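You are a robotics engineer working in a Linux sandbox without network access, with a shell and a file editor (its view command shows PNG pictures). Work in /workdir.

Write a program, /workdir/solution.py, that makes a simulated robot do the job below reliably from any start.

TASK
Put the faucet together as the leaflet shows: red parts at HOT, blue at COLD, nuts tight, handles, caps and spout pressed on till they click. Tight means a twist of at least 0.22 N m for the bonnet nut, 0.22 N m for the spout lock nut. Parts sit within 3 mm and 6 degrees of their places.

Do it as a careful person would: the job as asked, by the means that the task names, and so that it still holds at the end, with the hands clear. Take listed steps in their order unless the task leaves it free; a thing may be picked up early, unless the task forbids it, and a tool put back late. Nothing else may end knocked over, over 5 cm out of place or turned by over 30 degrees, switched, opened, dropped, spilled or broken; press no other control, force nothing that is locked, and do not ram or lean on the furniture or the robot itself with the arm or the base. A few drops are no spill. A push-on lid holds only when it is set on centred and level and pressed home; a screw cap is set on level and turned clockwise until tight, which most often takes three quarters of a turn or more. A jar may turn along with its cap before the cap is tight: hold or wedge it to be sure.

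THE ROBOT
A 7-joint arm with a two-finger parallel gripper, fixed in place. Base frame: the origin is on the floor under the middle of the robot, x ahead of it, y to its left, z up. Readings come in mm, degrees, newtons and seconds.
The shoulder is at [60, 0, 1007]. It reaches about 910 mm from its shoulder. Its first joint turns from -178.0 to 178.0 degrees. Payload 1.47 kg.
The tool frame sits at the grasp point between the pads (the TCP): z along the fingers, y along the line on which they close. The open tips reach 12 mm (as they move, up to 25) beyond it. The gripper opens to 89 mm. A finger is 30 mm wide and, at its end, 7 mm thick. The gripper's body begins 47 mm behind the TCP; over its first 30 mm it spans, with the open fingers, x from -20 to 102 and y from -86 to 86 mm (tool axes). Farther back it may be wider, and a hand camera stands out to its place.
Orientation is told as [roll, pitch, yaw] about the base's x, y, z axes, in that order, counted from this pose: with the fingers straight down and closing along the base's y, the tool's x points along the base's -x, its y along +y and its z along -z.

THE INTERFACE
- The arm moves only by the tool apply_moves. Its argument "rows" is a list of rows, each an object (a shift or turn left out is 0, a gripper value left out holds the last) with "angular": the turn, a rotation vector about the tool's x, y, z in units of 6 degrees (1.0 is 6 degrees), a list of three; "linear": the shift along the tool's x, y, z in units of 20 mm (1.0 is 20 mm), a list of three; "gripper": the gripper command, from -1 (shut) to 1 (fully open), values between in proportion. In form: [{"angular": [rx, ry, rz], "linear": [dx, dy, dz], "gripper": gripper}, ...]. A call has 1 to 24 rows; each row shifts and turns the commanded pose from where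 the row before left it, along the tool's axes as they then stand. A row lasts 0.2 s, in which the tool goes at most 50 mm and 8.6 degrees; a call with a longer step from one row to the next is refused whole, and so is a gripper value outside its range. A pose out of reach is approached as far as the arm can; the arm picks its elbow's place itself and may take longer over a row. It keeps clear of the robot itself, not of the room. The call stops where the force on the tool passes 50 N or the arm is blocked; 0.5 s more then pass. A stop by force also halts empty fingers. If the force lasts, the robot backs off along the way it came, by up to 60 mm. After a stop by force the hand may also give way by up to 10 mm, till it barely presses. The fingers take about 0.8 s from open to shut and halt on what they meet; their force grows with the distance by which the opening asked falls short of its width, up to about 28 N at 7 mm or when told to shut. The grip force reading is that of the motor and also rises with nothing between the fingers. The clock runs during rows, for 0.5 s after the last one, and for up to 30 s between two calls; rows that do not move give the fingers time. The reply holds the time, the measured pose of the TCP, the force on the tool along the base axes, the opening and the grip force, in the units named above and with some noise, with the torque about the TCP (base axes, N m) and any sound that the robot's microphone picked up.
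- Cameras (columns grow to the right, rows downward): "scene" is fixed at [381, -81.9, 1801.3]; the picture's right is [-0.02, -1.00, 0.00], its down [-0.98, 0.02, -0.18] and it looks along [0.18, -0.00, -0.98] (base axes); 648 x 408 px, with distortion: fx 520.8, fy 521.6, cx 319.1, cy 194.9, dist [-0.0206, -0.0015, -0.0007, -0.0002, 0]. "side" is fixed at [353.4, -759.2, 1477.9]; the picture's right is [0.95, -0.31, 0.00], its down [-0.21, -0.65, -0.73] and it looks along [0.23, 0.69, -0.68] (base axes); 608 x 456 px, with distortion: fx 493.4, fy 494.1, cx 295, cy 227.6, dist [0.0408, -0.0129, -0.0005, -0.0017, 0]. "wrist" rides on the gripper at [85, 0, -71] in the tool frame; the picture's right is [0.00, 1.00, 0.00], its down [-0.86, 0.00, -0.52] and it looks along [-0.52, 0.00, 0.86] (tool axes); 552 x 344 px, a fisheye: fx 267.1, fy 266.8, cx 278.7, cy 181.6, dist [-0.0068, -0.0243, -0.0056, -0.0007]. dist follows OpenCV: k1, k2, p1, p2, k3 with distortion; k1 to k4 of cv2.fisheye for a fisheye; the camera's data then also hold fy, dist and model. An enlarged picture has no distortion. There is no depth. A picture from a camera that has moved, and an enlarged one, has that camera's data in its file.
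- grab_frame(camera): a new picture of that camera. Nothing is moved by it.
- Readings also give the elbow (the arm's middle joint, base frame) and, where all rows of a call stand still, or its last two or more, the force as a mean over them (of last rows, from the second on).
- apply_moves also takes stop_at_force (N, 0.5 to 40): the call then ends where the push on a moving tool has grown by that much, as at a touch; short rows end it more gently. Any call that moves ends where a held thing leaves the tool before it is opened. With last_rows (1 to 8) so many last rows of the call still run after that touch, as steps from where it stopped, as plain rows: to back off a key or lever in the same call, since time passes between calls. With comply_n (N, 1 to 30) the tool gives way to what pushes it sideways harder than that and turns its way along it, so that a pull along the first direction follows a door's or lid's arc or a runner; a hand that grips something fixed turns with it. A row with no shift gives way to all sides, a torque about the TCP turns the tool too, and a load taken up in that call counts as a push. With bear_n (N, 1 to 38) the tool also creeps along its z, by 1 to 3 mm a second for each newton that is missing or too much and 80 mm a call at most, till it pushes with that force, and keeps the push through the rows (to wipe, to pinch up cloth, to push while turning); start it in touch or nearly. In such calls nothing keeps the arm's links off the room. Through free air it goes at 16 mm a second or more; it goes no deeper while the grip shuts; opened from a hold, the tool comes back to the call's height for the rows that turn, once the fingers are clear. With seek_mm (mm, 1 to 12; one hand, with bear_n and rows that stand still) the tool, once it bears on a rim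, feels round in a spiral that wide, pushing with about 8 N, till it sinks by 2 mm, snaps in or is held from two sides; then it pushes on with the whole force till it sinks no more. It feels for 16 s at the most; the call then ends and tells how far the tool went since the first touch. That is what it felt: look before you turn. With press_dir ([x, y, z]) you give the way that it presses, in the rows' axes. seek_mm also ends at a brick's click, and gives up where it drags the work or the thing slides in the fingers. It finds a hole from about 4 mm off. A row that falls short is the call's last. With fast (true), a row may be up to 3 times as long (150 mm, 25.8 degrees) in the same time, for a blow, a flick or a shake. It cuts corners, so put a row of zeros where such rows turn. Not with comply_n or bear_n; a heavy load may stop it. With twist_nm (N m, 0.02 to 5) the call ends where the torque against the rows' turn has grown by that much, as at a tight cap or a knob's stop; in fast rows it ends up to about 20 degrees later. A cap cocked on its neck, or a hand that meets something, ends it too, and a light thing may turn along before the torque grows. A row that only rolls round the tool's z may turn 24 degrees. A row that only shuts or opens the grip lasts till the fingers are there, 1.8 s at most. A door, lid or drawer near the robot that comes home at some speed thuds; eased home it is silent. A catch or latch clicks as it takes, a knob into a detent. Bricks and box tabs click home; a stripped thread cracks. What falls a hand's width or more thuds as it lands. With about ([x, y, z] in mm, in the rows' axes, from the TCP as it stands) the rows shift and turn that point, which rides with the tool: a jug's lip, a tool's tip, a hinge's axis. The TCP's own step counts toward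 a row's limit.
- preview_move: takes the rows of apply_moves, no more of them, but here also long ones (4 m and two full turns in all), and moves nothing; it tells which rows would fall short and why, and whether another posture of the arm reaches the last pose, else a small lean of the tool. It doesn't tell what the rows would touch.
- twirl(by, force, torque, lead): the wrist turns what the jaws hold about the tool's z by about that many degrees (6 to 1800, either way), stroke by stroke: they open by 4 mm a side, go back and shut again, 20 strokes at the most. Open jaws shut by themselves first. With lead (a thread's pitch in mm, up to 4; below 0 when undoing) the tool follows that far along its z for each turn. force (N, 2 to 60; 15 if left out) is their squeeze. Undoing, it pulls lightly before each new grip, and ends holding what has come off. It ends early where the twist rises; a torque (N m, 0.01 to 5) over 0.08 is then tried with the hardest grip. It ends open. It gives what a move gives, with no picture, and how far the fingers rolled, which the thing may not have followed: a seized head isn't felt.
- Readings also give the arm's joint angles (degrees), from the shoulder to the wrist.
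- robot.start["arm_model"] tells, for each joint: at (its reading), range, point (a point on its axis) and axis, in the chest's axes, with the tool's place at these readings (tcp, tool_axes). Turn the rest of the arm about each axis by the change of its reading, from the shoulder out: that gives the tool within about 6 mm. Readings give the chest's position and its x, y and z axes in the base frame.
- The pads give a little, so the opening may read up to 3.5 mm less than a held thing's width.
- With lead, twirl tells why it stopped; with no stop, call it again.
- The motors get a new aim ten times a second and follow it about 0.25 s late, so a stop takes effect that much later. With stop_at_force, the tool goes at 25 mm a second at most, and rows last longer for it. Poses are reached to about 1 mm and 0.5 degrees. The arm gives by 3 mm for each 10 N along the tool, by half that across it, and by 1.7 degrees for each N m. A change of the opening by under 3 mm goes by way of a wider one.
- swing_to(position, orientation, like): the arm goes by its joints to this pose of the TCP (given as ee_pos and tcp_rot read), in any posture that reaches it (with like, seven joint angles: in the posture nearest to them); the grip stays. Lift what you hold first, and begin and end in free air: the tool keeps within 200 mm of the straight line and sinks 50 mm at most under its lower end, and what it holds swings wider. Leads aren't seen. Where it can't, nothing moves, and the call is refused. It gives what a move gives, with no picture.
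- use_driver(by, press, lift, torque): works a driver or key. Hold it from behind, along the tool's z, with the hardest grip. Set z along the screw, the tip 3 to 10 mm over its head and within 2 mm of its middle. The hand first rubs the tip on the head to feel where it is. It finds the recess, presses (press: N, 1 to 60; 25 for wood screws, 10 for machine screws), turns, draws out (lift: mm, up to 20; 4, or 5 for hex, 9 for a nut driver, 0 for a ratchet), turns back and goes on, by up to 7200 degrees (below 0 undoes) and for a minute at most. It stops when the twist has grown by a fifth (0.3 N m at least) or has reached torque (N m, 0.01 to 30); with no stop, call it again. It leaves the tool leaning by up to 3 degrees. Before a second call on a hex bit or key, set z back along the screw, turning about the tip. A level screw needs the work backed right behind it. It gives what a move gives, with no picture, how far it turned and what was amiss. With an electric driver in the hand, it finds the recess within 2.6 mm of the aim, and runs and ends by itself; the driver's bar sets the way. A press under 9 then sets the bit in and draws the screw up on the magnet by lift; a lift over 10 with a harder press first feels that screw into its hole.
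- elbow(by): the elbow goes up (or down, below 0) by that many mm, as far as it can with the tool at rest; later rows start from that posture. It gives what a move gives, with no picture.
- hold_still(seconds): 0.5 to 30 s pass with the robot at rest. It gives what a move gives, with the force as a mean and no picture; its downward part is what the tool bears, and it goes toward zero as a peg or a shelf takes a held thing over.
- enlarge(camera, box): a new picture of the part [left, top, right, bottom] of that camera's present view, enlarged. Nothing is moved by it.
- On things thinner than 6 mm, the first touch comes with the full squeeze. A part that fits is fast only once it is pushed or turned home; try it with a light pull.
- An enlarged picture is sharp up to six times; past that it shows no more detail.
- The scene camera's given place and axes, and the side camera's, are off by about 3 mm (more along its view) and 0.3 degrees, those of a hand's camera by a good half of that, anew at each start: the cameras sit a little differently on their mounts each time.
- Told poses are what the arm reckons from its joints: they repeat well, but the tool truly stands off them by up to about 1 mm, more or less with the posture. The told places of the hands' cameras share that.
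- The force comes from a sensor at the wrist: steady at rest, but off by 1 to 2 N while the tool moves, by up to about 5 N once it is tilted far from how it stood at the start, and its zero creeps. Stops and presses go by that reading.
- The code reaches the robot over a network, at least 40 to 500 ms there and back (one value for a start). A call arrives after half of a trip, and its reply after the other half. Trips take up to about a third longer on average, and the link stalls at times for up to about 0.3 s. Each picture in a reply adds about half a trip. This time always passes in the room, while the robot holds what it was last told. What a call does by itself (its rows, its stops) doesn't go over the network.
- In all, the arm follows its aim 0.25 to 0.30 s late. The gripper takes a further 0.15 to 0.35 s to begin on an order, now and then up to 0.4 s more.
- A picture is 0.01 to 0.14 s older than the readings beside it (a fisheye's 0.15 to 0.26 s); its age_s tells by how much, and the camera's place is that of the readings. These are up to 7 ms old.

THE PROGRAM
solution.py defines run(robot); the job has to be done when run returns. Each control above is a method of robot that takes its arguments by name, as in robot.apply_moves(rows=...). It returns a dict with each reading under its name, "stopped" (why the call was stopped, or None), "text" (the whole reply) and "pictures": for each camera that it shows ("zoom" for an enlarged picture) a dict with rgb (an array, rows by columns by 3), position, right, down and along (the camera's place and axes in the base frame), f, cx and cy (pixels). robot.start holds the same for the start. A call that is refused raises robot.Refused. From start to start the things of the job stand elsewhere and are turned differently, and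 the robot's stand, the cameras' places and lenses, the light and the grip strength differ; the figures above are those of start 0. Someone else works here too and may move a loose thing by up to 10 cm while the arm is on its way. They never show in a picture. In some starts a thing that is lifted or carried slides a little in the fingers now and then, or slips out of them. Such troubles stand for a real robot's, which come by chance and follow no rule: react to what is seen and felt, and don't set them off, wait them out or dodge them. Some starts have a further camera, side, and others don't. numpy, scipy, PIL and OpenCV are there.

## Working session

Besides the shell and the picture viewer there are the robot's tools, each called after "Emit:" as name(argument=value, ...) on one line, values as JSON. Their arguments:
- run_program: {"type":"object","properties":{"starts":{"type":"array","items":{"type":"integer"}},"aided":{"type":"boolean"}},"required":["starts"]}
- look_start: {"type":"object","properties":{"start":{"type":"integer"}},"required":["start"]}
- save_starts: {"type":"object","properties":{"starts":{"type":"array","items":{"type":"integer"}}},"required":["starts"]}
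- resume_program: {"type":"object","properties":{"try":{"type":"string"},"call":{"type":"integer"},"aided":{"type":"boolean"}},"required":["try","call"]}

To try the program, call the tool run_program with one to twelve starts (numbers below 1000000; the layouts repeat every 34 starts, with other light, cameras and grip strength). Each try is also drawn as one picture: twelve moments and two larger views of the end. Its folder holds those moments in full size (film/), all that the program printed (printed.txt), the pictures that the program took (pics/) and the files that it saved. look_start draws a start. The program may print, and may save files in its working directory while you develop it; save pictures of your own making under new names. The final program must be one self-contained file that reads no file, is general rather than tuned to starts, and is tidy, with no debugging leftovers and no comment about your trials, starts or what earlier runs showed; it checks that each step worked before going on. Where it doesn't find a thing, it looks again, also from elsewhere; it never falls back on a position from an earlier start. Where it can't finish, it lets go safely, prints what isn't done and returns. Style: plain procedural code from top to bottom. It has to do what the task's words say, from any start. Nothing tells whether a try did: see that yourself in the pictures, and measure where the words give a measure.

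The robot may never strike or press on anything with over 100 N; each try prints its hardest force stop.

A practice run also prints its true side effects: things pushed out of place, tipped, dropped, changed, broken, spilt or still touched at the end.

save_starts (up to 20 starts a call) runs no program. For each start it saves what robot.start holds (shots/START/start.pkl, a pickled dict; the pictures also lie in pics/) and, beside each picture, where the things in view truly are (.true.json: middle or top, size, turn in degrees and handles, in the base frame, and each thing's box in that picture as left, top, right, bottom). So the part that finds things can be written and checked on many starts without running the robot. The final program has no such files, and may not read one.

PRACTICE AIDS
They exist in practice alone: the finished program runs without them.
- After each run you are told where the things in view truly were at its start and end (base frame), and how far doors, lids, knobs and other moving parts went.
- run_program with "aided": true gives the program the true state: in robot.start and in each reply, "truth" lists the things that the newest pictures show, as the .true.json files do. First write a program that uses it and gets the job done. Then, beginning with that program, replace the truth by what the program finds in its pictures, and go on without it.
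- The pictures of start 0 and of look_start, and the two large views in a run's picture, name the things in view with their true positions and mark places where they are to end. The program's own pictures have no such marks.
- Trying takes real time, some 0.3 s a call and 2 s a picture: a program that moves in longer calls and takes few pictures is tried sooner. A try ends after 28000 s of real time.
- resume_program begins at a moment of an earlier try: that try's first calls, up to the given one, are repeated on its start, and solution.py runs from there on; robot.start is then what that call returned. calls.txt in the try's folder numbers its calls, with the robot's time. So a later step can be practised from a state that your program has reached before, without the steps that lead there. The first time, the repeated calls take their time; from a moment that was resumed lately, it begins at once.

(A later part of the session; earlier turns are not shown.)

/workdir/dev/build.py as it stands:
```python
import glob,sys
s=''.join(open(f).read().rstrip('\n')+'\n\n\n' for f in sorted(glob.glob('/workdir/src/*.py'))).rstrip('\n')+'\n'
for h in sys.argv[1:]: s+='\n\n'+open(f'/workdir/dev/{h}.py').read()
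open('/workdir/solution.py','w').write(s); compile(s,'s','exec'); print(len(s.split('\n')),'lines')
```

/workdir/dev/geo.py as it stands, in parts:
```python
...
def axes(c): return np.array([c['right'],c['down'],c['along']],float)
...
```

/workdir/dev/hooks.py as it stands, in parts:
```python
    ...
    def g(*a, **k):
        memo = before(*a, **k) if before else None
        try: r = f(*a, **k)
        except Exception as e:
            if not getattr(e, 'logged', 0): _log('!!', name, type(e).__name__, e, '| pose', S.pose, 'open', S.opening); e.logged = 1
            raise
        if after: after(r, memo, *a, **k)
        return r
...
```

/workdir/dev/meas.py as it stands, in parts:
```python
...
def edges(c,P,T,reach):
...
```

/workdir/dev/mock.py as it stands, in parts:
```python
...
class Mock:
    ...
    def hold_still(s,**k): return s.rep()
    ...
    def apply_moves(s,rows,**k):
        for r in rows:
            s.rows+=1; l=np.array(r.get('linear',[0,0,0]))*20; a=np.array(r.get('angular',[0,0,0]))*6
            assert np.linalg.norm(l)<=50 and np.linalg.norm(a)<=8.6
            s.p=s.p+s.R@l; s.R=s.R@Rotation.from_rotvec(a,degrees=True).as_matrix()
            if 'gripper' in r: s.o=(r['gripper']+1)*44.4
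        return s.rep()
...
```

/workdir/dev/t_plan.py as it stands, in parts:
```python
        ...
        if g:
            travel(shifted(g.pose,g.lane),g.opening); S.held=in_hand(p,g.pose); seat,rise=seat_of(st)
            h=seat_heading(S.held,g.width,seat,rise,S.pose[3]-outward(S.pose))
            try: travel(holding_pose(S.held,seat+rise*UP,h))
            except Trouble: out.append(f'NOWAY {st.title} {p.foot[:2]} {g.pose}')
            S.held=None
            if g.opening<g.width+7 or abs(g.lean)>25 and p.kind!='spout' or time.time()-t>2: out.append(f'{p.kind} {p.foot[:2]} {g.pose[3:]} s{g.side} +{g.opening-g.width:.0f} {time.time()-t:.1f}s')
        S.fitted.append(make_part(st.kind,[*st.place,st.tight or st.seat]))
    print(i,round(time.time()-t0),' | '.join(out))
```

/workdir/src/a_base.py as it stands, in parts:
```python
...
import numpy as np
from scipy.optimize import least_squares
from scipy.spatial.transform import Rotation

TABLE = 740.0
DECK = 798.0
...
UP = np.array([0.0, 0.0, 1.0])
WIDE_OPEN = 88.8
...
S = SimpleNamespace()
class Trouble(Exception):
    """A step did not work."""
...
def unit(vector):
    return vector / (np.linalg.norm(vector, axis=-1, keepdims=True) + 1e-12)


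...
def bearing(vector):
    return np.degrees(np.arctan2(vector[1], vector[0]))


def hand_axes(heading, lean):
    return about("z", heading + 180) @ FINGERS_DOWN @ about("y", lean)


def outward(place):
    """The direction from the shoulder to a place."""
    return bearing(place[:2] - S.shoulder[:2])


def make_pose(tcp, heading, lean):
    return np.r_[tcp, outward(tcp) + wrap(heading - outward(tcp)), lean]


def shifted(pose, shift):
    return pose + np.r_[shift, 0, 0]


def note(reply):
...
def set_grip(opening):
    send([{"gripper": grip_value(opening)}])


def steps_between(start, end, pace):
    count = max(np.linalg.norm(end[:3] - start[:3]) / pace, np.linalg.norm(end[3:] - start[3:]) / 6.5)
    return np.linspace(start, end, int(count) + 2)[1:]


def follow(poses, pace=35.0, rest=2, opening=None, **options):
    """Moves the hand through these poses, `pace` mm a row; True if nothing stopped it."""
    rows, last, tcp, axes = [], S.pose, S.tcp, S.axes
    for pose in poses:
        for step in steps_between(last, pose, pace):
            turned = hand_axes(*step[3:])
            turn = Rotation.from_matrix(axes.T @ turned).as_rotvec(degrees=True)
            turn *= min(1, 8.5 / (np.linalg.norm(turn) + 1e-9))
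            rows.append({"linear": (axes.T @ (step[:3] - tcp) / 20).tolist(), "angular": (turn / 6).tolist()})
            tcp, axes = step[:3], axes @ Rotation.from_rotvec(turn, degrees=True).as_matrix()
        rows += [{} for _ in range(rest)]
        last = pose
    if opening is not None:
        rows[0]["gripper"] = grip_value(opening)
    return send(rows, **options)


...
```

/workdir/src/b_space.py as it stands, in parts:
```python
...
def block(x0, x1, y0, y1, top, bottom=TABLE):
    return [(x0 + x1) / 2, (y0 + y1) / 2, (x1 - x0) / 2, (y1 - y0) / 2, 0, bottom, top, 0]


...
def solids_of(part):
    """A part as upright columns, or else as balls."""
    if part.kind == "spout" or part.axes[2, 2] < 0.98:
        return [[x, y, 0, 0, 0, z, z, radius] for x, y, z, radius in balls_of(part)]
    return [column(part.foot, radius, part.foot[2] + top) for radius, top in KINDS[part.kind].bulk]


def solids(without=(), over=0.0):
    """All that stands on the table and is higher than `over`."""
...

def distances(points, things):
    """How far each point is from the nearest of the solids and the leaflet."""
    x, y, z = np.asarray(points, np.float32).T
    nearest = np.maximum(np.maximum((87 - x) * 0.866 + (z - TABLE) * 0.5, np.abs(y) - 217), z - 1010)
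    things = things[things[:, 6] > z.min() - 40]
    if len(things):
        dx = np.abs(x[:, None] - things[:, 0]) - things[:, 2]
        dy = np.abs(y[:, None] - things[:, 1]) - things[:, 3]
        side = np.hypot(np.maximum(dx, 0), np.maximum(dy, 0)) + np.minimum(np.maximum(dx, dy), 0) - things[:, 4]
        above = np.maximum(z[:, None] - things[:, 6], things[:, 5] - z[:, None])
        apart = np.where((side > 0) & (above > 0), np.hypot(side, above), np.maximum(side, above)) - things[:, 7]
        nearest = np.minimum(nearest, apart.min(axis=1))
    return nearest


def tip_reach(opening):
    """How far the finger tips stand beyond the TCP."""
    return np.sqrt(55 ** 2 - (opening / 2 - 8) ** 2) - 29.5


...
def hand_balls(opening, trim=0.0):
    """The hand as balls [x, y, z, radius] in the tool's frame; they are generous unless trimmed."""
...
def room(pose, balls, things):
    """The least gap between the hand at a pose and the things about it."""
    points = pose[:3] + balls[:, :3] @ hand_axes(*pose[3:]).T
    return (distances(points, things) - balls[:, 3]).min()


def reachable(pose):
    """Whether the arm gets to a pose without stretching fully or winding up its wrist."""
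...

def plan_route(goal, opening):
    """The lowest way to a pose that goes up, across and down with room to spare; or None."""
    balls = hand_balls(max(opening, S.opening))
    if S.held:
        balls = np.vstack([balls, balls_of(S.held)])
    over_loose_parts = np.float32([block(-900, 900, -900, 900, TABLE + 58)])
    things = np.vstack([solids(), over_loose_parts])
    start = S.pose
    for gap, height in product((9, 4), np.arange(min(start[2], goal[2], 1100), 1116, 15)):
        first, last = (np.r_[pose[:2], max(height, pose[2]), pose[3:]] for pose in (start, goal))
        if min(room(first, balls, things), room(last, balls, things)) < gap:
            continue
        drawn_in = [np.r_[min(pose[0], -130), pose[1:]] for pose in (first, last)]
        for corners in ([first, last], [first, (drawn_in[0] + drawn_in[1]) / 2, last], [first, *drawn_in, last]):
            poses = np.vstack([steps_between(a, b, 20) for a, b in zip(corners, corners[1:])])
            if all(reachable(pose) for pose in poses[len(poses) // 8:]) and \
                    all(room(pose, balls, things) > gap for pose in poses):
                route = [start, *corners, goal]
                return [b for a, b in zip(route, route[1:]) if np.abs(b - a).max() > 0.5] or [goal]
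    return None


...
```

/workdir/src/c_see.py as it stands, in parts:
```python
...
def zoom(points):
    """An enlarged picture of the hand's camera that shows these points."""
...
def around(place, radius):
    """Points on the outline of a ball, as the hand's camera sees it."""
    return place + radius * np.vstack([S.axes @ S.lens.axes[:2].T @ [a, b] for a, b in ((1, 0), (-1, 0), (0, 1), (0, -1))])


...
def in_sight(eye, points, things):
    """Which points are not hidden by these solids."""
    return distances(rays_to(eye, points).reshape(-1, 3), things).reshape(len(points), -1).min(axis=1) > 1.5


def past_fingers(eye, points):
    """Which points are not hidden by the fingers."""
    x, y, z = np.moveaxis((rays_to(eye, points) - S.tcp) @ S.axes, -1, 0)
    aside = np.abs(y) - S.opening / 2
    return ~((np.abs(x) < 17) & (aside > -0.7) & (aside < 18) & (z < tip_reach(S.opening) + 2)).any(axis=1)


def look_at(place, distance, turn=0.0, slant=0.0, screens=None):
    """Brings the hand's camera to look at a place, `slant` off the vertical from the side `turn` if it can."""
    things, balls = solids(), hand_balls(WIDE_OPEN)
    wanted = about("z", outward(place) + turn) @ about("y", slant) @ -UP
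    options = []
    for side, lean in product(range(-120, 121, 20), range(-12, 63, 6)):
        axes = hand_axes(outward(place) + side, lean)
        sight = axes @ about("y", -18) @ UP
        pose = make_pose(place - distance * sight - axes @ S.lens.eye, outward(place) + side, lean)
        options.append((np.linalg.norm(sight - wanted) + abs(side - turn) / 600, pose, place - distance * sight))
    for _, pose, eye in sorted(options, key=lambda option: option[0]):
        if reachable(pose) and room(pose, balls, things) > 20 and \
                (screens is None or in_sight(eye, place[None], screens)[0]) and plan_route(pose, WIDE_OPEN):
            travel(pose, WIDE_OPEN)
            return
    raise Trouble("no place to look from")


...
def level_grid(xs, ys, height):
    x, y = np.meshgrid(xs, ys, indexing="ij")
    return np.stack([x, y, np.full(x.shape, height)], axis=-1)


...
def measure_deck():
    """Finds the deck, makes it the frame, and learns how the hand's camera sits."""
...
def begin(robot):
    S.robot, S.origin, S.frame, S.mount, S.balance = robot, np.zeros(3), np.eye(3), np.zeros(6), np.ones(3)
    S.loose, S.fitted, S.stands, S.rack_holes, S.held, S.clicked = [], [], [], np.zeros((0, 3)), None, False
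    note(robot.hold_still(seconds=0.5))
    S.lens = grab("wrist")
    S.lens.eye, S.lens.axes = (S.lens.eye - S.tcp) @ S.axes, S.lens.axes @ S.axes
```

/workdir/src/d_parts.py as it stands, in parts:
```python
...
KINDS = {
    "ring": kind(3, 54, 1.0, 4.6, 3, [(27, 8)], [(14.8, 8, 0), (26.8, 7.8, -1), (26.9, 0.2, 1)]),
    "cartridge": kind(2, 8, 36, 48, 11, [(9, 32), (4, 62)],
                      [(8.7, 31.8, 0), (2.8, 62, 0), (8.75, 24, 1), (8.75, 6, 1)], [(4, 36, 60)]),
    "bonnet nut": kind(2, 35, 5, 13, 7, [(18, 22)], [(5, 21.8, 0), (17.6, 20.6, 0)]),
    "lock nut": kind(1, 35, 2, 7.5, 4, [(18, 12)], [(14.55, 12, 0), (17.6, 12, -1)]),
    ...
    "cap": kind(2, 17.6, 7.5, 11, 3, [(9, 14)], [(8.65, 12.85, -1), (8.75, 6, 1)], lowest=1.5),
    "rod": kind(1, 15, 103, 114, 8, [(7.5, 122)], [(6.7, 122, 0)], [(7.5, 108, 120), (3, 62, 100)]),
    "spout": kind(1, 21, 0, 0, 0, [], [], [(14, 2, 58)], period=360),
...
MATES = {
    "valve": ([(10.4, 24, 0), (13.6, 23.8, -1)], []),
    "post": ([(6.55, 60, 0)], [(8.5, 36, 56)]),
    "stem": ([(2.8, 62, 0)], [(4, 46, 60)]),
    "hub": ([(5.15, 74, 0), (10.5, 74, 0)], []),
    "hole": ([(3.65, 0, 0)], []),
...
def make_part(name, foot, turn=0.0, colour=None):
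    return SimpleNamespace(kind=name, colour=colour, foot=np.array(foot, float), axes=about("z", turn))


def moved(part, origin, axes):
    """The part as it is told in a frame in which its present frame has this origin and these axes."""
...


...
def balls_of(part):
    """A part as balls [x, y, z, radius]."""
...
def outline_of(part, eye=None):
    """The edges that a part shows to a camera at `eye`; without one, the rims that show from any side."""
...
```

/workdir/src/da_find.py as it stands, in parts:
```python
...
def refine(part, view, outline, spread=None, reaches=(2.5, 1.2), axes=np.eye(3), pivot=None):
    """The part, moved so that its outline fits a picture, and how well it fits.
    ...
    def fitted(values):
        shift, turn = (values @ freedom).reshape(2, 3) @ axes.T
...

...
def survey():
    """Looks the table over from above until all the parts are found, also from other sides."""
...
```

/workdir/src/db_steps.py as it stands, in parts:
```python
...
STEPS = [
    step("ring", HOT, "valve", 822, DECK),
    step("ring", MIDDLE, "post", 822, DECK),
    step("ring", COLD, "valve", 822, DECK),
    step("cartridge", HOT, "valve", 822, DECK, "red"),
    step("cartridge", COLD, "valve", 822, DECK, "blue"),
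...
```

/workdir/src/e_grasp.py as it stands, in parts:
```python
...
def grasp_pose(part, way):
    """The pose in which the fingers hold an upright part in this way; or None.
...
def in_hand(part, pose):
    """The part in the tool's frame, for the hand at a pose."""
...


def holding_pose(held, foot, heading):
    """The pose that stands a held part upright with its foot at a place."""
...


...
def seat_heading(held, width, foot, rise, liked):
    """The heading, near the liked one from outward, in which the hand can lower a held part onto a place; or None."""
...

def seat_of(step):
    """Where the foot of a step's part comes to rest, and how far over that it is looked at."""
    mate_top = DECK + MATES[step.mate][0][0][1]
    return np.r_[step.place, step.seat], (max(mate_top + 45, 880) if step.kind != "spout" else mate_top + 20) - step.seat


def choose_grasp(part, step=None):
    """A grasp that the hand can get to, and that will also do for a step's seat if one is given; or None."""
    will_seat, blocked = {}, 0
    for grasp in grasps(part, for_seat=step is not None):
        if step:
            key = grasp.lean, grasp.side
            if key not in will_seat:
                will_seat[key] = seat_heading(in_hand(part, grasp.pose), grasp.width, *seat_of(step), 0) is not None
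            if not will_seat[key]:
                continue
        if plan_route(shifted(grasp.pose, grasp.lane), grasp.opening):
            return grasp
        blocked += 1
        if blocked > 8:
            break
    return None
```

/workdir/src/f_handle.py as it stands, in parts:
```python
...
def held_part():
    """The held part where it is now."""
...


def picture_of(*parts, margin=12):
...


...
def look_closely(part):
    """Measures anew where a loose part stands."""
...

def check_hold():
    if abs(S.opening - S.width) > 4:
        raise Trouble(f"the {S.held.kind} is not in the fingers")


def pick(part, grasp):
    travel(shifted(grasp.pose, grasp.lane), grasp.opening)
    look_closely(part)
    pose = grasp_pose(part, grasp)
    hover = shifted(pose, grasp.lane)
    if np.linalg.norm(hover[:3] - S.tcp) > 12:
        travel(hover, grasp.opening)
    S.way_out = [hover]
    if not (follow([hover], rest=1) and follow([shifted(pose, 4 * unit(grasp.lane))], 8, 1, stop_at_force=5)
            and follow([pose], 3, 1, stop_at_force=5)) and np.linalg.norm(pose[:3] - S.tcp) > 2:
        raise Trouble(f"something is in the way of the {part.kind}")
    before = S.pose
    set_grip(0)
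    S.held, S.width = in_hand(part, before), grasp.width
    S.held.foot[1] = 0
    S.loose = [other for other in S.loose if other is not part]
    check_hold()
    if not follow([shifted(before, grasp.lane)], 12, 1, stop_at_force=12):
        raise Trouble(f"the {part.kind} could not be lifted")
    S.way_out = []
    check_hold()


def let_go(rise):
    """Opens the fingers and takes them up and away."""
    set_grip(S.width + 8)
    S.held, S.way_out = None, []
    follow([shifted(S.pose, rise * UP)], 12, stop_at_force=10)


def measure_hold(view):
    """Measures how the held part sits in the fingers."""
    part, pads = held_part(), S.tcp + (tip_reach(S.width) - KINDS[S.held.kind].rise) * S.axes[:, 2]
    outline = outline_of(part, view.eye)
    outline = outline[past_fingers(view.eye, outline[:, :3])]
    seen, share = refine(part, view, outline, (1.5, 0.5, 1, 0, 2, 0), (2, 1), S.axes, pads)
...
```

View /workdir/pics/m.png

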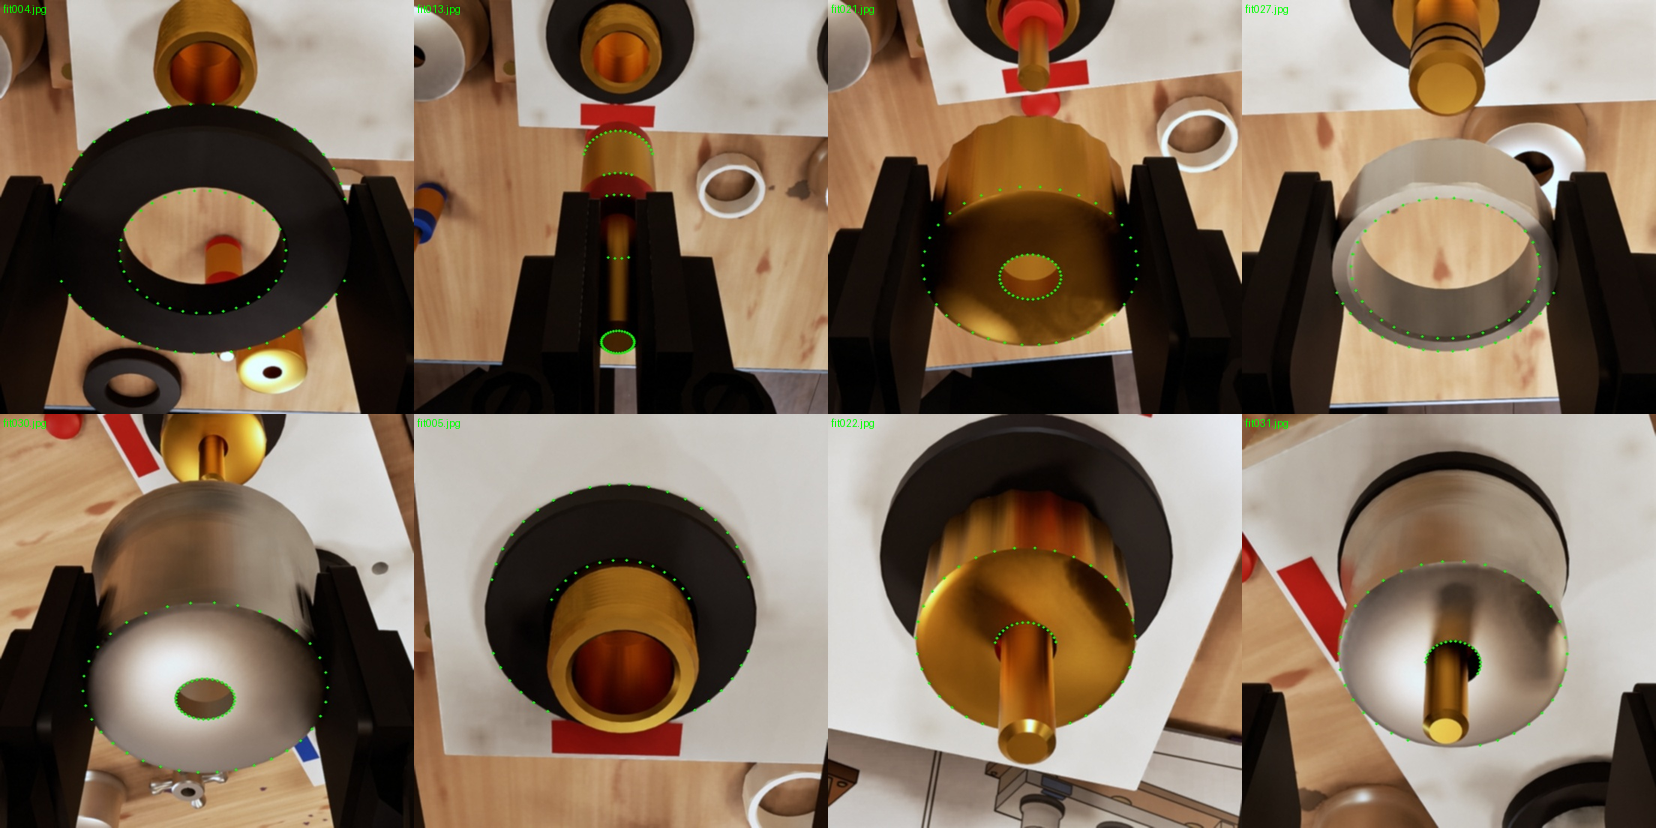

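```bash
cd /workdir && python3 - <<'E'
def sub(f,a,b):
    s=open(f).read(); assert a in s,(f,a); open(f,'w').write(s.replace(a,b))
def between(f,a,b,new):
    s=open(f).read(); i=s.index(a); j=s.index(b,i) if b else len(s); open(f,'w').write(s[:i]+new+s[j:])
f='src/a_base.py'
sub(f,'''from scipy.optimize import least_squares
''','''from scipy.ndimage import maximum_filter1d, uniform_filter1d
from scipy.optimize import least_squares
from scipy.sparse import csr_matrix
from scipy.sparse.csgraph import dijkstra
from scipy.spatial import cKDTree
''')
sub(f,'''        rows += [{} for _ in range(rest)]
        last = pose
''','''        last = pose
    rows += [{} for _ in range(rest)]
''')
sub(f,'def follow(poses, pace=35.0, rest=2,','def follow(poses, pace=35.0, rest=1,')
f='src/b_space.py'
between(f,'def distances(','def tip_reach','''def sideways(x, y, things):
    """How far each place is from each solid's core, seen from above."""
    dx = np.abs(x[:, None] - things[:, 0]) - things[:, 2]
    dy = np.abs(y[:, None] - things[:, 1]) - things[:, 3]
    return np.hypot(np.maximum(dx, 0), np.maximum(dy, 0)) + np.minimum(np.maximum(dx, dy), 0) - things[:, 4]


def distances(points, things):
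    """How far each point is from the nearest of the solids and the leaflet."""
    x, y, z = np.asarray(points, np.float32).T
    nearest = np.maximum(np.maximum((87 - x) * 0.866 + (z - TABLE) * 0.5, np.abs(y) - 217), z - 1010)
    things = things[things[:, 6] > z.min() - 60]
    if len(things):
        side, above = sideways(x, y, things), np.maximum(z[:, None] - things[:, 6], things[:, 5] - z[:, None])
        apart = np.where((side > 0) & (above > 0), np.hypot(side, above), np.maximum(side, above)) - things[:, 7]
        nearest = np.minimum(nearest, apart.min(axis=1))
    return nearest


''')
between(f,'def plan_route(',None,'''def clear_height(pose, balls, things, gap):
    """How high the TCP must be for the hand to pass over all that is under it."""
    x, y, z = np.float32(balls[:, :3] @ hand_axes(*pose[3:]).T + [pose[0], pose[1], 0]).T
    radius = np.float32(balls[:, 3] + gap)
    over = (radius[:, None] + things[:, 7]) ** 2 - np.maximum(sideways(x, y, things), 0) ** 2
    heights = np.where(over > 0, things[:, 6] + np.sqrt(np.abs(over)), TABLE + radius[:, None]).max(axis=1)
    over = radius ** 2 - np.maximum(np.abs(y) - 217, 0) ** 2
    leaflet = np.minimum(TABLE + (x - 87) * 1.732 + np.sqrt(np.abs(over)), 1010) + np.sqrt(np.abs(over))
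    return (np.maximum(heights, leaflet * (over > 0)) - z).max()


def cheapest_track(start, goal, least_height):
    """The poses on the way between two that stays lowest, and away from the table's edges."""
    low, high = np.minimum(start, goal)[:2] - 90, np.maximum(start, goal)[:2] + 90
    cells = np.vstack([start[:2], goal[:2], list(product(np.arange(low[0], high[0], 14), np.arange(low[1], high[1], 14)))])
    come, left = (np.linalg.norm(cells - pose[:2], axis=1)[:, None] for pose in (start, goal))
    poses = start + (goal - start) * come / (come + left + 1e-9)
    poses[:, :2] = cells
    poses[:, 2] = [least_height(pose) for pose in poses]
    near_edge = (cells[:, 0] < -205) | (np.abs(cells[:, 1]) > 285)
    costs = 1 + ((poses[:, 2] - poses[:, 2].min()) / 14) ** 1.5 + 3 * near_edge + [1e4 * (not reachable(pose)) for pose in poses]
    a, b = cKDTree(cells).query_pairs(21, output_type="ndarray").T
    links = csr_matrix(((np.linalg.norm(cells[a] - cells[b], axis=1) + 0.1) * (costs[a] + costs[b]), (a, b)), (len(cells),) * 2)
    towards, track = dijkstra(links, directed=False, indices=1, return_predecessors=True)[1], [0]
    while track[-1] != 1:
        track.append(towards[track[-1]])
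    return [start, *uniform_filter1d(poses[track], 3, axis=0)[1:-1], goal]


def plan_route(start, goal, opening):
    """Poses that lead to a goal over all that is in the way, or None; a held part is carried low."""
    balls, things = hand_balls(max(opening, S.opening)), solids()
    if S.held:
        balls = np.vstack([balls, balls_of(S.held)])
    else:
        things = np.vstack([things, np.float32(block(-900, 900, -900, 900, TABLE + 58))])
    for gap, straight in product((10, 5), (False,) if S.held else (True, False)):
        def least_height(pose):
            return max(clear_height(pose, balls, things, gap), 0 if S.held else pose[2])

        track = [start, goal] if straight else cheapest_track(start, goal, least_height)
        poses = np.vstack([start] + [steps_between(a, b, 22 if S.held else 36) for a, b in zip(track, track[1:])])
        between = [least_height((a + b) / 2) for a, b in zip(poses, poses[1:])]
        poses[:, 2] = maximum_filter1d([least_height(pose) for pose in poses], 3)
        poses[:, 2] = np.max([poses[:, 2], between + [0], [0] + between], axis=0)
        poses[0, 2], poses[-1, 2] = max(poses[0, 2], start[2]), max(poses[-1, 2], goal[2])
        plumb = np.vstack([steps_between(start, poses[0], 10), steps_between(goal, poses[-1], 10)])
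        if all(reachable(pose) for pose in poses[len(poses) // 8:]) and \\
                all(room(pose, balls, solids()) > min(room(start, balls, solids()) - 2, 0) for pose in plumb):
            route = [start, *poses, goal]
            return [b for a, b in zip(route, route[1:]) if np.abs(b - a).max() > 0.5] or [goal]
    return None


def travel(goal, opening=None):
    route = plan_route(S.pose, goal, S.opening if opening is None else opening)
    if route is None:
        raise Trouble("no free way for the hand")
    if not follow(route, 22 if S.held else 37, 2, opening):
        raise Trouble("the arm was stopped on its way")


''')
sub('src/c_see.py','plan_route(pose, WIDE_OPEN)','plan_route(S.pose, pose, WIDE_OPEN)')
sub('src/c_see.py','''S.held, S.clicked = [], [], [], np.zeros((0, 3)), None, False''','''S.way_out = [], [], [], np.zeros((0, 3)), []
    S.held, S.clicked = None, False''')
f='src/e_grasp.py'
sub(f,'plan_route(shifted(','plan_route(S.pose, shifted(')
between(f,'def seat_of(','def choose_grasp','''def mate_top(step):
    return np.r_[step.place, DECK + MATES[step.mate][0][0][1]]


def seat_of(step):
    """Where the foot of a step's part comes to rest, and how far over that it is clear of its mate."""
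    return np.r_[step.place, step.seat], mate_top(step)[2] + 14 - step.seat


''')
f='src/d_parts.py'
sub(f,'[(14.8, 8, 0), (26.8, 7.8, -1), (26.9, 0.2, 1)]','[(14.85, 8, 0), (26.7, 7.8, -1), (26.75, 0.2, 1)]')
sub(f,'(3, 62, 100)]','(3, 2, 50), (3, 56, 100)]')
f='src/f_handle.py'
between(f,'def check_hold(',None,'''def check_hold():
    if abs(S.opening - S.width) > 4:
        raise Trouble(f"the {S.held.kind} is not in the fingers")


def pick(part, grasp):
    """Takes a loose part and lifts it as far as its neighbours ask for."""
    travel(shifted(grasp.pose, grasp.lane), grasp.opening)
    look_closely(part)
    pose = grasp_pose(part, grasp)
    hover = shifted(pose, grasp.lane)
    if np.linalg.norm(hover[:3] - S.tcp) > 12:
        travel(hover, grasp.opening)
    S.way_out = [hover]
    if not (follow([hover, shifted(pose, 4 * unit(grasp.lane))], 5, 0, stop_at_force=5)
            and follow([pose], 3, 0, stop_at_force=5)) and np.linalg.norm(pose[:3] - S.tcp) > 2:
        raise Trouble(f"something is in the way of the {part.kind}")
    pose = S.pose
    set_grip(0)
    S.held, S.width = in_hand(part, pose), grasp.width
    S.held.foot[1] = 0
    S.loose = [other for other in S.loose if other is not part]
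    check_hold()
    balls, things = np.vstack([hand_balls(S.width), balls_of(S.held)]), solids()
    lifts = [shifted(pose, share * grasp.lane) for share in np.linspace(0.2, 1, 9)]
    lift = next((lift for lift in lifts if lift[2] > clear_height(lift, balls, things, 8)), lifts[-1])
    if not follow([lift], 5, 0, stop_at_force=12):
        raise Trouble(f"the {part.kind} could not be lifted")
    S.way_out = []


def let_go(rise):
    """Opens the fingers and takes them up and away."""
    set_grip(max(S.width, S.opening) + 8)
    S.held = None
    follow([shifted(S.pose, rise * UP)], 12)
    S.way_out = []


def measure_hold(view):
    """Measures how the held part sits in the fingers."""
    part, pads = held_part(), S.tcp + (tip_reach(S.width) - KINDS[S.held.kind].rise) * S.axes[:, 2]
    outline = outline_of(part, view.eye)
    outline = outline[past_fingers(view.eye, outline[:, :3])]
    seen, share = refine(part, view, outline, (1.5, 1.5, 1, 0, 2, 0), (2.5, 1), S.axes, pads)
    if share < 0.5:
        raise Trouble(f"the {part.kind} has shifted in the fingers")
    S.held = moved(seen, -S.axes.T @ S.tcp, S.axes.T)


def measure_mate(step, view):
    """Where the thing is that the held part goes on."""
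    mate = make_part(step.mate, [*step.place, DECK])
    outline = outline_of(mate, view.eye)
    screens = np.float32(solids_of(held_part()))
    outline = outline[in_sight(view.eye, outline[:, :3], screens) & past_fingers(view.eye, outline[:, :3])]
    if len(outline) > 15:
        seen, share = refine(mate, view, outline, (1.5, 1.5, 0, 0, 0, 0), (1.8, 0.8))
        if share > 0.6 and np.linalg.norm(seen.foot - mate.foot) < 3:
            return seen.foot[:2]
    return mate.foot[:2]


def settle(pose):
    """Comes down the last bit to a pose in small steps, which take out the miss that is left."""
    follow([np.r_[pose[:2], S.pose[2], pose[3:]], shifted(pose, 3 * UP)], 5, 0, stop_at_force=5)
    for height in (1.5, 0.7, 0):
        miss = pose[:2] - S.tcp[:2]
        if np.hypot(*miss) < 0.3:
            break
        follow([np.r_[S.tcp[:2] + 0.8 * miss, pose[2] + height, pose[3:]]], rest=0)


def lower(height, force, pace=3):
    """Lowers the held part's foot to a height, or until it meets that force; gives how high over it it ends."""
    follow([shifted(S.pose, (height - 5 - held_part().foot[2]) * UP)], pace, 0, stop_at_force=force)
    check_hold()
    return held_part().foot[2] - height


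def feel_for_seat():
    note(S.robot.apply_moves(rows=[{}] * 4, bear_n=9, seek_mm=4, press_dir=(-S.axes[2]).tolist()))
    follow([shifted(S.pose, 3 * UP)])


def put_on(step):
    """Sets the held part on its seat, and presses it till it clicks if it should; gives where it is."""
    seat, rise = seat_of(step)
    heading = seat_heading(S.held, S.width, seat, rise, S.pose[3] - outward(S.pose))
    if heading is None:
        raise Trouble(f"no room to put the {step.kind} on")
    travel(holding_pose(S.held, seat + rise * UP, heading))
    for _ in range(3):
        check_hold()
        view = zoom(np.vstack([around(ball[:3], 9) for ball in balls_of(held_part())] + [around(mate_top(step), 16)]))
        measure_hold(view)
        place = measure_mate(step, view)
        S.way_out, S.clicked = [holding_pose(S.held, np.r_[place, step.seat + rise], heading)], False
        settle(holding_pose(S.held, np.r_[place, step.entry + 1.5], heading))
        gap = lower(step.seat, 4)
        for effort in (lambda: lower(step.seat, 11, 1), feel_for_seat, lambda: lower(step.seat, 16, 1)):
            if not (S.clicked if step.clicks else gap < 2):
                effort()
                gap = lower(step.seat, 3, 1)
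        if gap < 2.5 and (S.clicked or not step.clicks):
            return place
        follow(S.way_out, 5, stop_at_force=12)
    raise Trouble(f"the {step.kind} did not go on")


def tighten(step, place):
    """Screws a nut that rests on its thread down until it is tight."""
    nut = make_part(step.kind, np.r_[place, step.seat])
    way = SimpleNamespace(turn=outward(nut.foot), lean=0, side=0, width=S.width, low=KINDS[step.kind].low)
    while not reachable(grasp_pose(nut, way)):
        way.lean += 1
    pose = grasp_pose(nut, way)
    follow([np.r_[pose[:2], S.pose[2], pose[3:]]], opening=S.width + 14)
    S.way_out = [S.pose]
    settle(pose)
    for _ in range(6):
        reply = note(S.robot.twirl(by=1800, force=30, torque=0.33, lead=1.5))
        if reply["stopped"]:
            break
    follow([shifted(S.pose, 50 * UP)], 12)
    S.way_out = []
    if "rose to the torque" not in str(reply["stopped"]):
        raise Trouble(f"the {step.kind} did not get tight")


def seated_part(step, place):
    """The step's part as it is seen on its seat, or None."""
    part = make_part(step.kind, np.r_[place, step.tight or step.seat], colour=step.colour)
    view = picture_of(part)
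    outline = outline_of(part, view.eye)
    outline = outline[past_fingers(view.eye, outline[:, :3]) & in_sight(view.eye, outline[:, :3], solids(over=part.foot[2] + 9))]
    return refine(part, view, outline, (0.6, 0.6, 3, 0, 0, 5 if KINDS[step.kind].period else 0))


def free_spots(part):
    """Places on the table with much room about them, the handier ones first."""
    spots = level_grid(np.arange(-205, -95, 10.0), np.arange(-270, 271, 10.0), TABLE).reshape(-1, 3)
    free = np.minimum(sideways(*spots[:, :2].T, solids()).min(axis=1) - KINDS[part.kind].bulk[0][0], 35)
    order = np.argsort(np.linalg.norm(spots - part.foot, axis=1) / 40 - free)
    return spots[order[free[order] > 6]]


def set_down():
    """Stands the held part on a free spot of the table."""
    for spot_ in free_spots(held_part())[:60]:
        heading = seat_heading(S.held, S.width, spot_, 30, S.pose[3] - outward(S.pose))
        if heading is not None:
            travel(holding_pose(S.held, spot_ + 25 * UP, heading))
            lower(TABLE, 3)
            part = held_part()
            S.loose.append(make_part(part.kind, [*part.foot[:2], TABLE], bearing(part.axes[:, 0]), part.colour))
            let_go(66)
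            return
    raise Trouble("no free spot on the table")


def fetch(step):
    """Takes a part for a step, by way of a free spot if it cannot be held well where it stands."""
    for _ in range(3):
        options = [part for part in S.loose if (part.kind, part.colour) == (step.kind, step.colour)]
        options.sort(key=lambda part: np.linalg.norm(part.foot[:2] - step.place))
        if not options:
            raise Trouble(f"the {step.kind} was not found")
        for aim, part in product((step, None), options):
            grasp = choose_grasp(part, aim)
            if grasp:
                break
        else:
            break
        pick(part, grasp)
        if aim:
            return
        set_down()
    raise Trouble(f"there is no room to take the {step.kind}")


def install(step):
    fetch(step)
    place = put_on(step)
    let_go(45)
    if step.tight:
        tighten(step, place)
    seen, share = seated_part(step, place)
    S.fitted.append(make_part(step.kind, np.r_[place, step.tight or step.seat], colour=step.colour))


def back_off():
    """Gets the hand empty and into free air after a step went wrong."""
    note(S.robot.hold_still(seconds=1.0))
    if S.held and abs(S.opening - S.width) < 4:
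        if S.way_out:
            follow(S.way_out, 5, stop_at_force=12)
        set_down()
    elif S.way_out:
        follow(S.way_out, 8)
    else:
        follow([np.r_[S.pose[:2], max(S.pose[2], TABLE + 100), S.pose[3:]]], 12)
    S.held, S.way_out = None, []


''')
E
cat > src/g_run.py <<'E'
# ---------------------------------------------------------------- the job

def run(robot):
    begin(robot)
    measure_deck()
    survey()
    for step in STEPS:
        for _ in range(4):
            try:
                install(step)
                break
            except Trouble as trouble:
                print(f"{step.title}: {trouble}")
                back_off()
                survey()
        else:
            return
    travel(make_pose(np.array([-170, 0, 1020.0]), outward(np.zeros(3)), 0))
E
python3 - <<'E'
s=open('/workdir/dev/t_plan.py').read()
s=s.replace("travel(shifted(g.pose,g.lane),g.opening); S.held=in_hand(p,g.pose); seat,rise=seat_of(st)","""travel(shifted(g.pose,g.lane),g.opening); S.held=in_hand(p,g.pose); seat,rise=seat_of(st); m.o=g.width
            balls, things = np.vstack([hand_balls(g.width), balls_of(S.held)]), solids()
            lifts = [shifted(g.pose, share * g.lane) for share in np.linspace(0.2, 1, 9)]
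            follow([next((lift for lift in lifts if lift[2] > clear_height(lift, balls, things, 8)), lifts[-1])])""")
s=s.replace("            try: travel(","""            if len(sys.argv)==2:
                R=plan_route(S.pose,holding_pose(S.held,seat+rise*UP,h),g.width); print(st.title,[tuple(int(x) for x in (q[:3]+hand_axes(*q[3:])@S.held.foot)-[0,0,740]) for q in R[::2]])
            try: travel(""")
s=s.replace("S.held=None\n","S.held=None; follow([shifted(S.pose,20*UP)])\n").replace("round(time.time()-t0),","round(time.time()-t0),m.rows,")
open('/workdir/dev/t_plan.py','w').write(s)
E
python3 dev/t_plan.py 13 | cut -c1-330; python3 dev/t_plan.py
```

```text
ring at HOT [(-165, -3, 20), (-139, 17, 28), (-116, 36, 41), (-97, 64, 39), (-83, 92, 56), (-69, 106, 68), (-55, 106, 90), (-27, 106, 92), (0, 101, 96)]
ring on the middle post [(-226, 133, 10), (-200, 138, 10), (-172, 148, 10), (-144, 148, 31), (-116, 143, 32), (-92, 120, 29), (-88, 92, 24), (-88, 64, 28), (-78, 43, 64), (-60, 26, 68), (-46, 17, 123), (-32, 12, 128), (-8, 2, 128)]
ring at COLD [(-209, -243, 10), (-187, -226, 29), (-169, -198, 36), (-141, -170, 36), (-113, -142, 36), (-94, -114, 52), (-71, -100, 68), (-43, -100, 92), (-14, -100, 92)]
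red cartridge at HOT [(-127, 84, 10), (-101, 82, 19), (-80, 89, 23), (-66, 93, 61), (-52, 96, 68), (-31, 96, 92), (0, 101, 96)]
blue cartridge at COLD [(-130, 187, 10), (-141, 158, 10), (-141, 130, 10), (-141, 102, 10), (-141, 74, 10), (-141, 46, 13), (-141, 18, 11), (-141, -9, 10), (-141, -37, 10), (-127, -65, 10), (-99, -93, 10), (-78, -105, 19), (-64, -107, 63), (-50, -107, 69), (-29, -107, 92), (0, -101, 96)]
bonnet nut at HOT [(-188, 70, 10), (-162, 82, 10), (-134, 82, 17), (-106, 82, 21), (-78, 87, 55), (-64, 91, 67), (-50, 96, 75), (-36, 96, 123), (-22, 96, 130), (0, 101, 134)]
bonnet nut at COLD [(-191, -91, 17), (-165, -93, 24), (-137, -93, 24), (-109, -98, 24), (-81, -107, 62), (-60, -107, 70), (-46, -107, 87), (-32, -107, 127), (-12, -105, 130)]
lock nut on the middle post [(-105, 37, 28), (-83, 31, 58), (-62, 17, 68), (-48, 10, 75), (-34, 8, 126), (-13, 5, 128)]
bell at HOT [(-22, 189, 20), (-12, 178, 65), (-5, 165, 73), (0, 151, 103), (0, 137, 129), (0, 111, 129)]
bell at COLD [(-207, -152, 9), (-190, -126, 22), (-167, -103, 25), (-139, -98, 28), (-111, -98, 28), (-83, -98, 61), (-69, -98, 67), (-55, -98, 101), (-41, -98, 126), (-27, -98, 129), (0, -101, 134)]
collar on the middle post [(-89, -24, 21), (-78, -15, 65), (-65, -9, 72), (-51, -7, 88), (-37, -7, 127), (-15, -4, 127)]
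handle at HOT [(-128, 262, 10), (-116, 235, 10), (-116, 207, 10), (-116, 179, 10), (-116, 151, 10), (-112, 123, 24), (-95, 104, 24), (-81, 97, 65), (-67, 95, 78), (-53, 95, 111), (-32, 95, 129), (0, 101, 134)]
handle at COLD [(-124, -149, 10), (-103, -123, 10), (-98, -95, 16), (-84, -81, 63), (-70, -81, 68), (-56, -86, 110), (-42, -90, 126), (-28, -95, 129), (0, -101, 134)]
red cap at HOT [(-75, 107, 41), (-81, 95, 10), (-67, 81, 54), (-57, 84, 120), (-46, 88, 137), (-32, 93, 139), (-12, 97, 142)]
blue cap at COLD [(-135, -105, 10), (-109, -107, 34), (-88, -98, 45), (-67, -84, 60), (-53, -84, 130), (-39, -88, 139), (-25, -93, 142), (0, -101, 146)]
rod in its hole [(60, 233, 61), (60, 218, 60), (64, 204, 24), (74, 176, 10), (74, 148, 10), (74, 120, 10), (74, 92, 10), (74, 64, 10), (74, 36, 10), (74, 8, 61), (60, -6, 68), (48, -4, 91), (38, 0, 72)]
spout on the middle post [(54, -250, 46), (22, -242, 45), (-5, -228, 15), (-33, -200, 15), (-61, -172, 15), (-75, -144, 15), (-75, -116, 15), (-75, -88, 15), (-75, -60, 15), (-75, -32, 15), (-71, -8, 15), (-61, -4, 70), (-47, -4, 95), (-33, -4, 126), (-17, -2, 133), (0, 0, 132)]
13 6 703 
0 4 759 cartridge [ 60. 286.] [-36.  32.] s8 +8 0.3s
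1 4 727 NOWAY rod in its hole [ 60. 250.] [ 56.4 250.  875.3   0.   12. ]
2 3 761 
3 4 749 
4 4 749 
5 5 762 cap [-63.7  75.3] [-0. 32.] s-8 +8 0.3s | NOWAY rod in its hole [ 60. 250.] [ 56.4 250.  875.3   0.   12. ]
6 4 708 cap [ -60.2 -110.6] [-172.  -12.] s0 +6 0.5s
7 3 710 
8 4 756 bell [192.2 263.4] [-38.  52.] s8 +8 0.8s
9 5 671 STAGE collar on the middle post [-94.1 -52.6] [131.   0.] | NOWAY rod in its hole [ 60. 250.] [ 56.4 250.  875.3   0.   12. ]
10 3 739 
11 3 691 
12 4 704 handle [ -9.3 182.1] [111. -12.] s0 +6 0.1s | NOWAY rod in its hole [ 60. 250.] [ 56.4 250.  875.3   0.   12. ]
13 3 703 
14 4 758 handle [-45.4 188.5] [132.   0.] s0 +6 0.2s
15 4 745 
16 4 741 
17 3 702 
18 4 692 STAGE blue cap at COLD [ -53.8 -134. ] [-172.  -22.]
19 4 713 handle [ -97.  -206.8] [53. 12.] s0 +6 0.2s | NOWAY rod in its hole [ 60. 250.] [ 56.4 250.  875.3   0.   12. ]
```

```bash
cd /workdir && python3 - <<'E'
def sub(f,a,b):
    s=open(f).read(); assert a in s,(f,a); open(f,'w').write(s.replace(a,b))
f='src/b_space.py'
sub(f,'''    near_edge = (cells[:, 0] < -205) | (np.abs(cells[:, 1]) > 285)
    costs = 1 + ((poses[:, 2] - poses[:, 2].min()) / 14) ** 1.5 + 3 * near_edge + [1e4 * (not reachable(pose)) for pose in poses]
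''','''    near_edge, behind_deck = (cells[:, 0] < -205) | (np.abs(cells[:, 1]) > 285), cells[:, 0] > 40
    costs = 1 + ((poses[:, 2] - poses[:, 2].min()) / 14) ** 1.5 + 3 * near_edge + 30 * behind_deck
    costs += [1e4 * (not reachable(pose)) + 100 * (not reachable(shifted(pose, [6, 0, 30]))) for pose in poses]
''')
sub(f,'''    low, high = np.minimum(start, goal)[:2] - 90, np.maximum(start, goal)[:2] + 90
''','''    low, high = np.minimum(start, goal)[:2] - [130, 90], np.maximum(start, goal)[:2] + [50, 90]
''')
E
python3 dev/t_plan.py 1 | grep -E "^rod|^1" | cut -c1-430; python3 dev/t_plan.py 0 5 8 9 12 19; python3 dev/build.py hooks
```

```text
rod in its hole [(47, 248, 60), (24, 233, 60), (15, 218, 32), (-7, 195, 9), (-35, 186, 9), (-59, 162, 16), (-63, 134, 9), (-63, 106, 9), (-63, 78, 9), (-59, 55, 67), (-42, 50, 67), (-21, 50, 67), (6, 45, 77), (29, 22, 94), (38, 0, 93)]
1 8 762 
0 4 776 cartridge [ 60. 286.] [-36.  32.] s8 +8 0.4s
5 5 804 cap [-63.7  75.3] [-0. 32.] s-8 +8 0.3s
8 5 763 bell [192.2 263.4] [-38.  52.] s8 +8 0.9s
9 6 712 STAGE collar on the middle post [-94.1 -52.6] [131.   0.]
12 4 731 handle [ -9.3 182.1] [111. -12.] s0 +6 0.2s
19 5 731 handle [ -97.  -206.8] [53. 12.] s0 +6 0.2s
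1307 lines
```

Emit:
run_program(starts=[1,13])

```text
start 1: the program ran to its end; ended at 484 s after 248 calls; force stops 0; side effects: none; picture: runs/020_start1/film.png
truly, at the start (base frame, mm): base ring middle [413.0, 325.0, 744.0], turned 40.0 degrees; base ring middle [521.0, 208.0, 744.0], turned -51.0 degrees; base ring middle [774.0, 96.0, 744.0], turned -7.0 degrees; red cartridge middle [455.0, 578.0, 771.0], turned -14.0 degrees; tall trim bell middle [340.0, 445.0, 757.0], turned -37.0 degrees; blue cartridge middle [505.0, 467.0, 771.0], turned -27.0 degrees; tall trim bell middle [659.0, 78.0, 757.0], turned 40.0 degrees; low spout collar middle [608.0, 234.0, 751.0], turned 43.0 degrees; lift rod middle [527.0, 569.0, 805.0], turned -45.0 degrees; bonnet nut middle [446.0, 251.0, 751.0], turned -32.0 degrees; cross handle middle [455.0, 401.0, 753.0], turned -43.0 degrees; red index cap middle [497.0, 325.0, 747.0], turned -69.0 degrees; bonnet nut middle [566.0, 149.0, 751.0], turned 166.0 degrees; cross handle middle [706.0, 159.0, 753.0], turned 93.0 degrees; blue index cap middle [647.0, 195.0, 747.0], turned -38.0 degrees; spout lock nut middle [559.0, 311.0, 746.0], turned -9.0 degrees
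truly, at the end (base frame, mm): base ring middle [589.0, 422.0, 802.0], turned 36.0 degrees; base ring middle [660.0, 350.0, 802.0], turned -45.0 degrees; base ring middle [733.0, 277.0, 802.0], turned 9.0 degrees; red cartridge middle [589.0, 421.0, 829.0], turned -31.0 degrees; tall trim bell middle [340.0, 445.0, 757.0], turned -37.0 degrees; blue cartridge middle [733.0, 278.0, 829.0], turned 83.0 degrees; tall trim bell middle [659.0, 78.0, 757.0], turned 40.0 degrees; low spout collar middle [608.0, 234.0, 751.0], turned 43.0 degrees; lift rod middle [527.0, 569.0, 805.0], turned -45.0 degrees; bonnet nut middle [589.0, 422.0, 823.0], turned -45.0 degrees; cross handle middle [455.0, 401.0, 753.0], turned -43.0 degrees; red index cap middle [497.0, 325.0, 747.0], turned -69.0 degrees; bonnet nut middle [733.0, 278.0, 827.0], turned -52.0 degrees; cross handle middle [706.0, 159.0, 753.0], turned 93.0 degrees; blue index cap middle [647.0, 195.0, 747.0], turned -38.0 degrees; spout lock nut middle [559.0, 311.0, 746.0], turned -9.0 degrees
bonnet nut at COLD: the bonnet nut did not get tight
bonnet nut at COLD: the bonnet nut was not found
bonnet nut at COLD: the bonnet nut was not found
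bonnet nut at COLD: the bonnet nut was not found

start 13: the program ran to its end; ended at 1024 s after 422 calls; force stops 0; side effects: none; picture: runs/020_start13/film.png
truly, at the start (base frame, mm): base ring middle [294.0, 242.0, 744.0], turned -59.0 degrees; base ring middle [441.0, 181.0, 744.0], turned 21.0 degrees; base ring middle [576.0, -16.0, 744.0], turned 178.0 degrees; red cartridge middle [396.0, 280.0, 771.0], turned 57.0 degrees; tall trim bell middle [405.0, 433.0, 757.0], turned -54.0 degrees; blue cartridge middle [326.0, 372.0, 771.0], turned 111.0 degrees; tall trim bell middle [517.0, 46.0, 757.0], turned 54.0 degrees; low spout collar middle [509.0, 227.0, 751.0], turned -42.0 degrees; lift rod middle [421.0, 534.0, 805.0], turned -45.0 degrees; bonnet nut middle [372.0, 217.0, 751.0], turned 30.0 degrees; cross handle middle [264.0, 410.0, 753.0], turned -58.0 degrees; red index cap middle [426.0, 338.0, 747.0], turned -148.0 degrees; bonnet nut middle [475.0, 110.0, 751.0], turned -44.0 degrees; cross handle middle [573.0, 107.0, 753.0], turned -53.0 degrees; blue index cap middle [523.0, 141.0, 747.0], turned -111.0 degrees; spout lock nut middle [454.0, 267.0, 746.0], turned -45.0 degrees
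truly, at the end (base frame, mm): base ring middle [555.0, 315.0, 802.0], turned -73.0 degrees; base ring middle [484.0, 387.0, 802.0], turned 37.0 degrees; base ring middle [627.0, 244.0, 802.0], turned -157.0 degrees; red cartridge middle [483.0, 386.0, 829.0], turned 59.0 degrees; tall trim bell middle [484.0, 387.0, 823.0], turned -43.0 degrees; blue cartridge middle [627.0, 243.0, 829.0], turned 80.0 degrees; tall trim bell middle [627.0, 243.0, 823.0], turned 72.0 degrees; low spout collar middle [555.0, 315.0, 817.0], turned -37.0 degrees; lift rod middle [421.0, 534.0, 805.0], turned -45.0 degrees; bonnet nut middle [483.0, 387.0, 823.0], turned 7.0 degrees; cross handle middle [483.0, 387.0, 859.0], turned -45.0 degrees; red index cap middle [426.0, 338.0, 747.0], turned -148.0 degrees; bonnet nut middle [627.0, 243.0, 823.0], turned -49.0 degrees; cross handle middle [535.0, 205.0, 757.0], turned -80.0 degrees; blue index cap middle [523.0, 138.0, 747.0], turned -111.0 degrees; spout lock nut middle [555.0, 315.0, 812.0], turned -63.0 degrees
bonnet nut at COLD: the arm was stopped on its way
bonnet nut at COLD: the arm was stopped on its way
lock nut on the middle post: the lock nut is not in the fingers
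bell at HOT: the arm was stopped on its way
handle at COLD: the arm was stopped on its way
handle at COLD: the handle was not found
handle at COLD: the handle was not found
handle at COLD: the handle was not found
```

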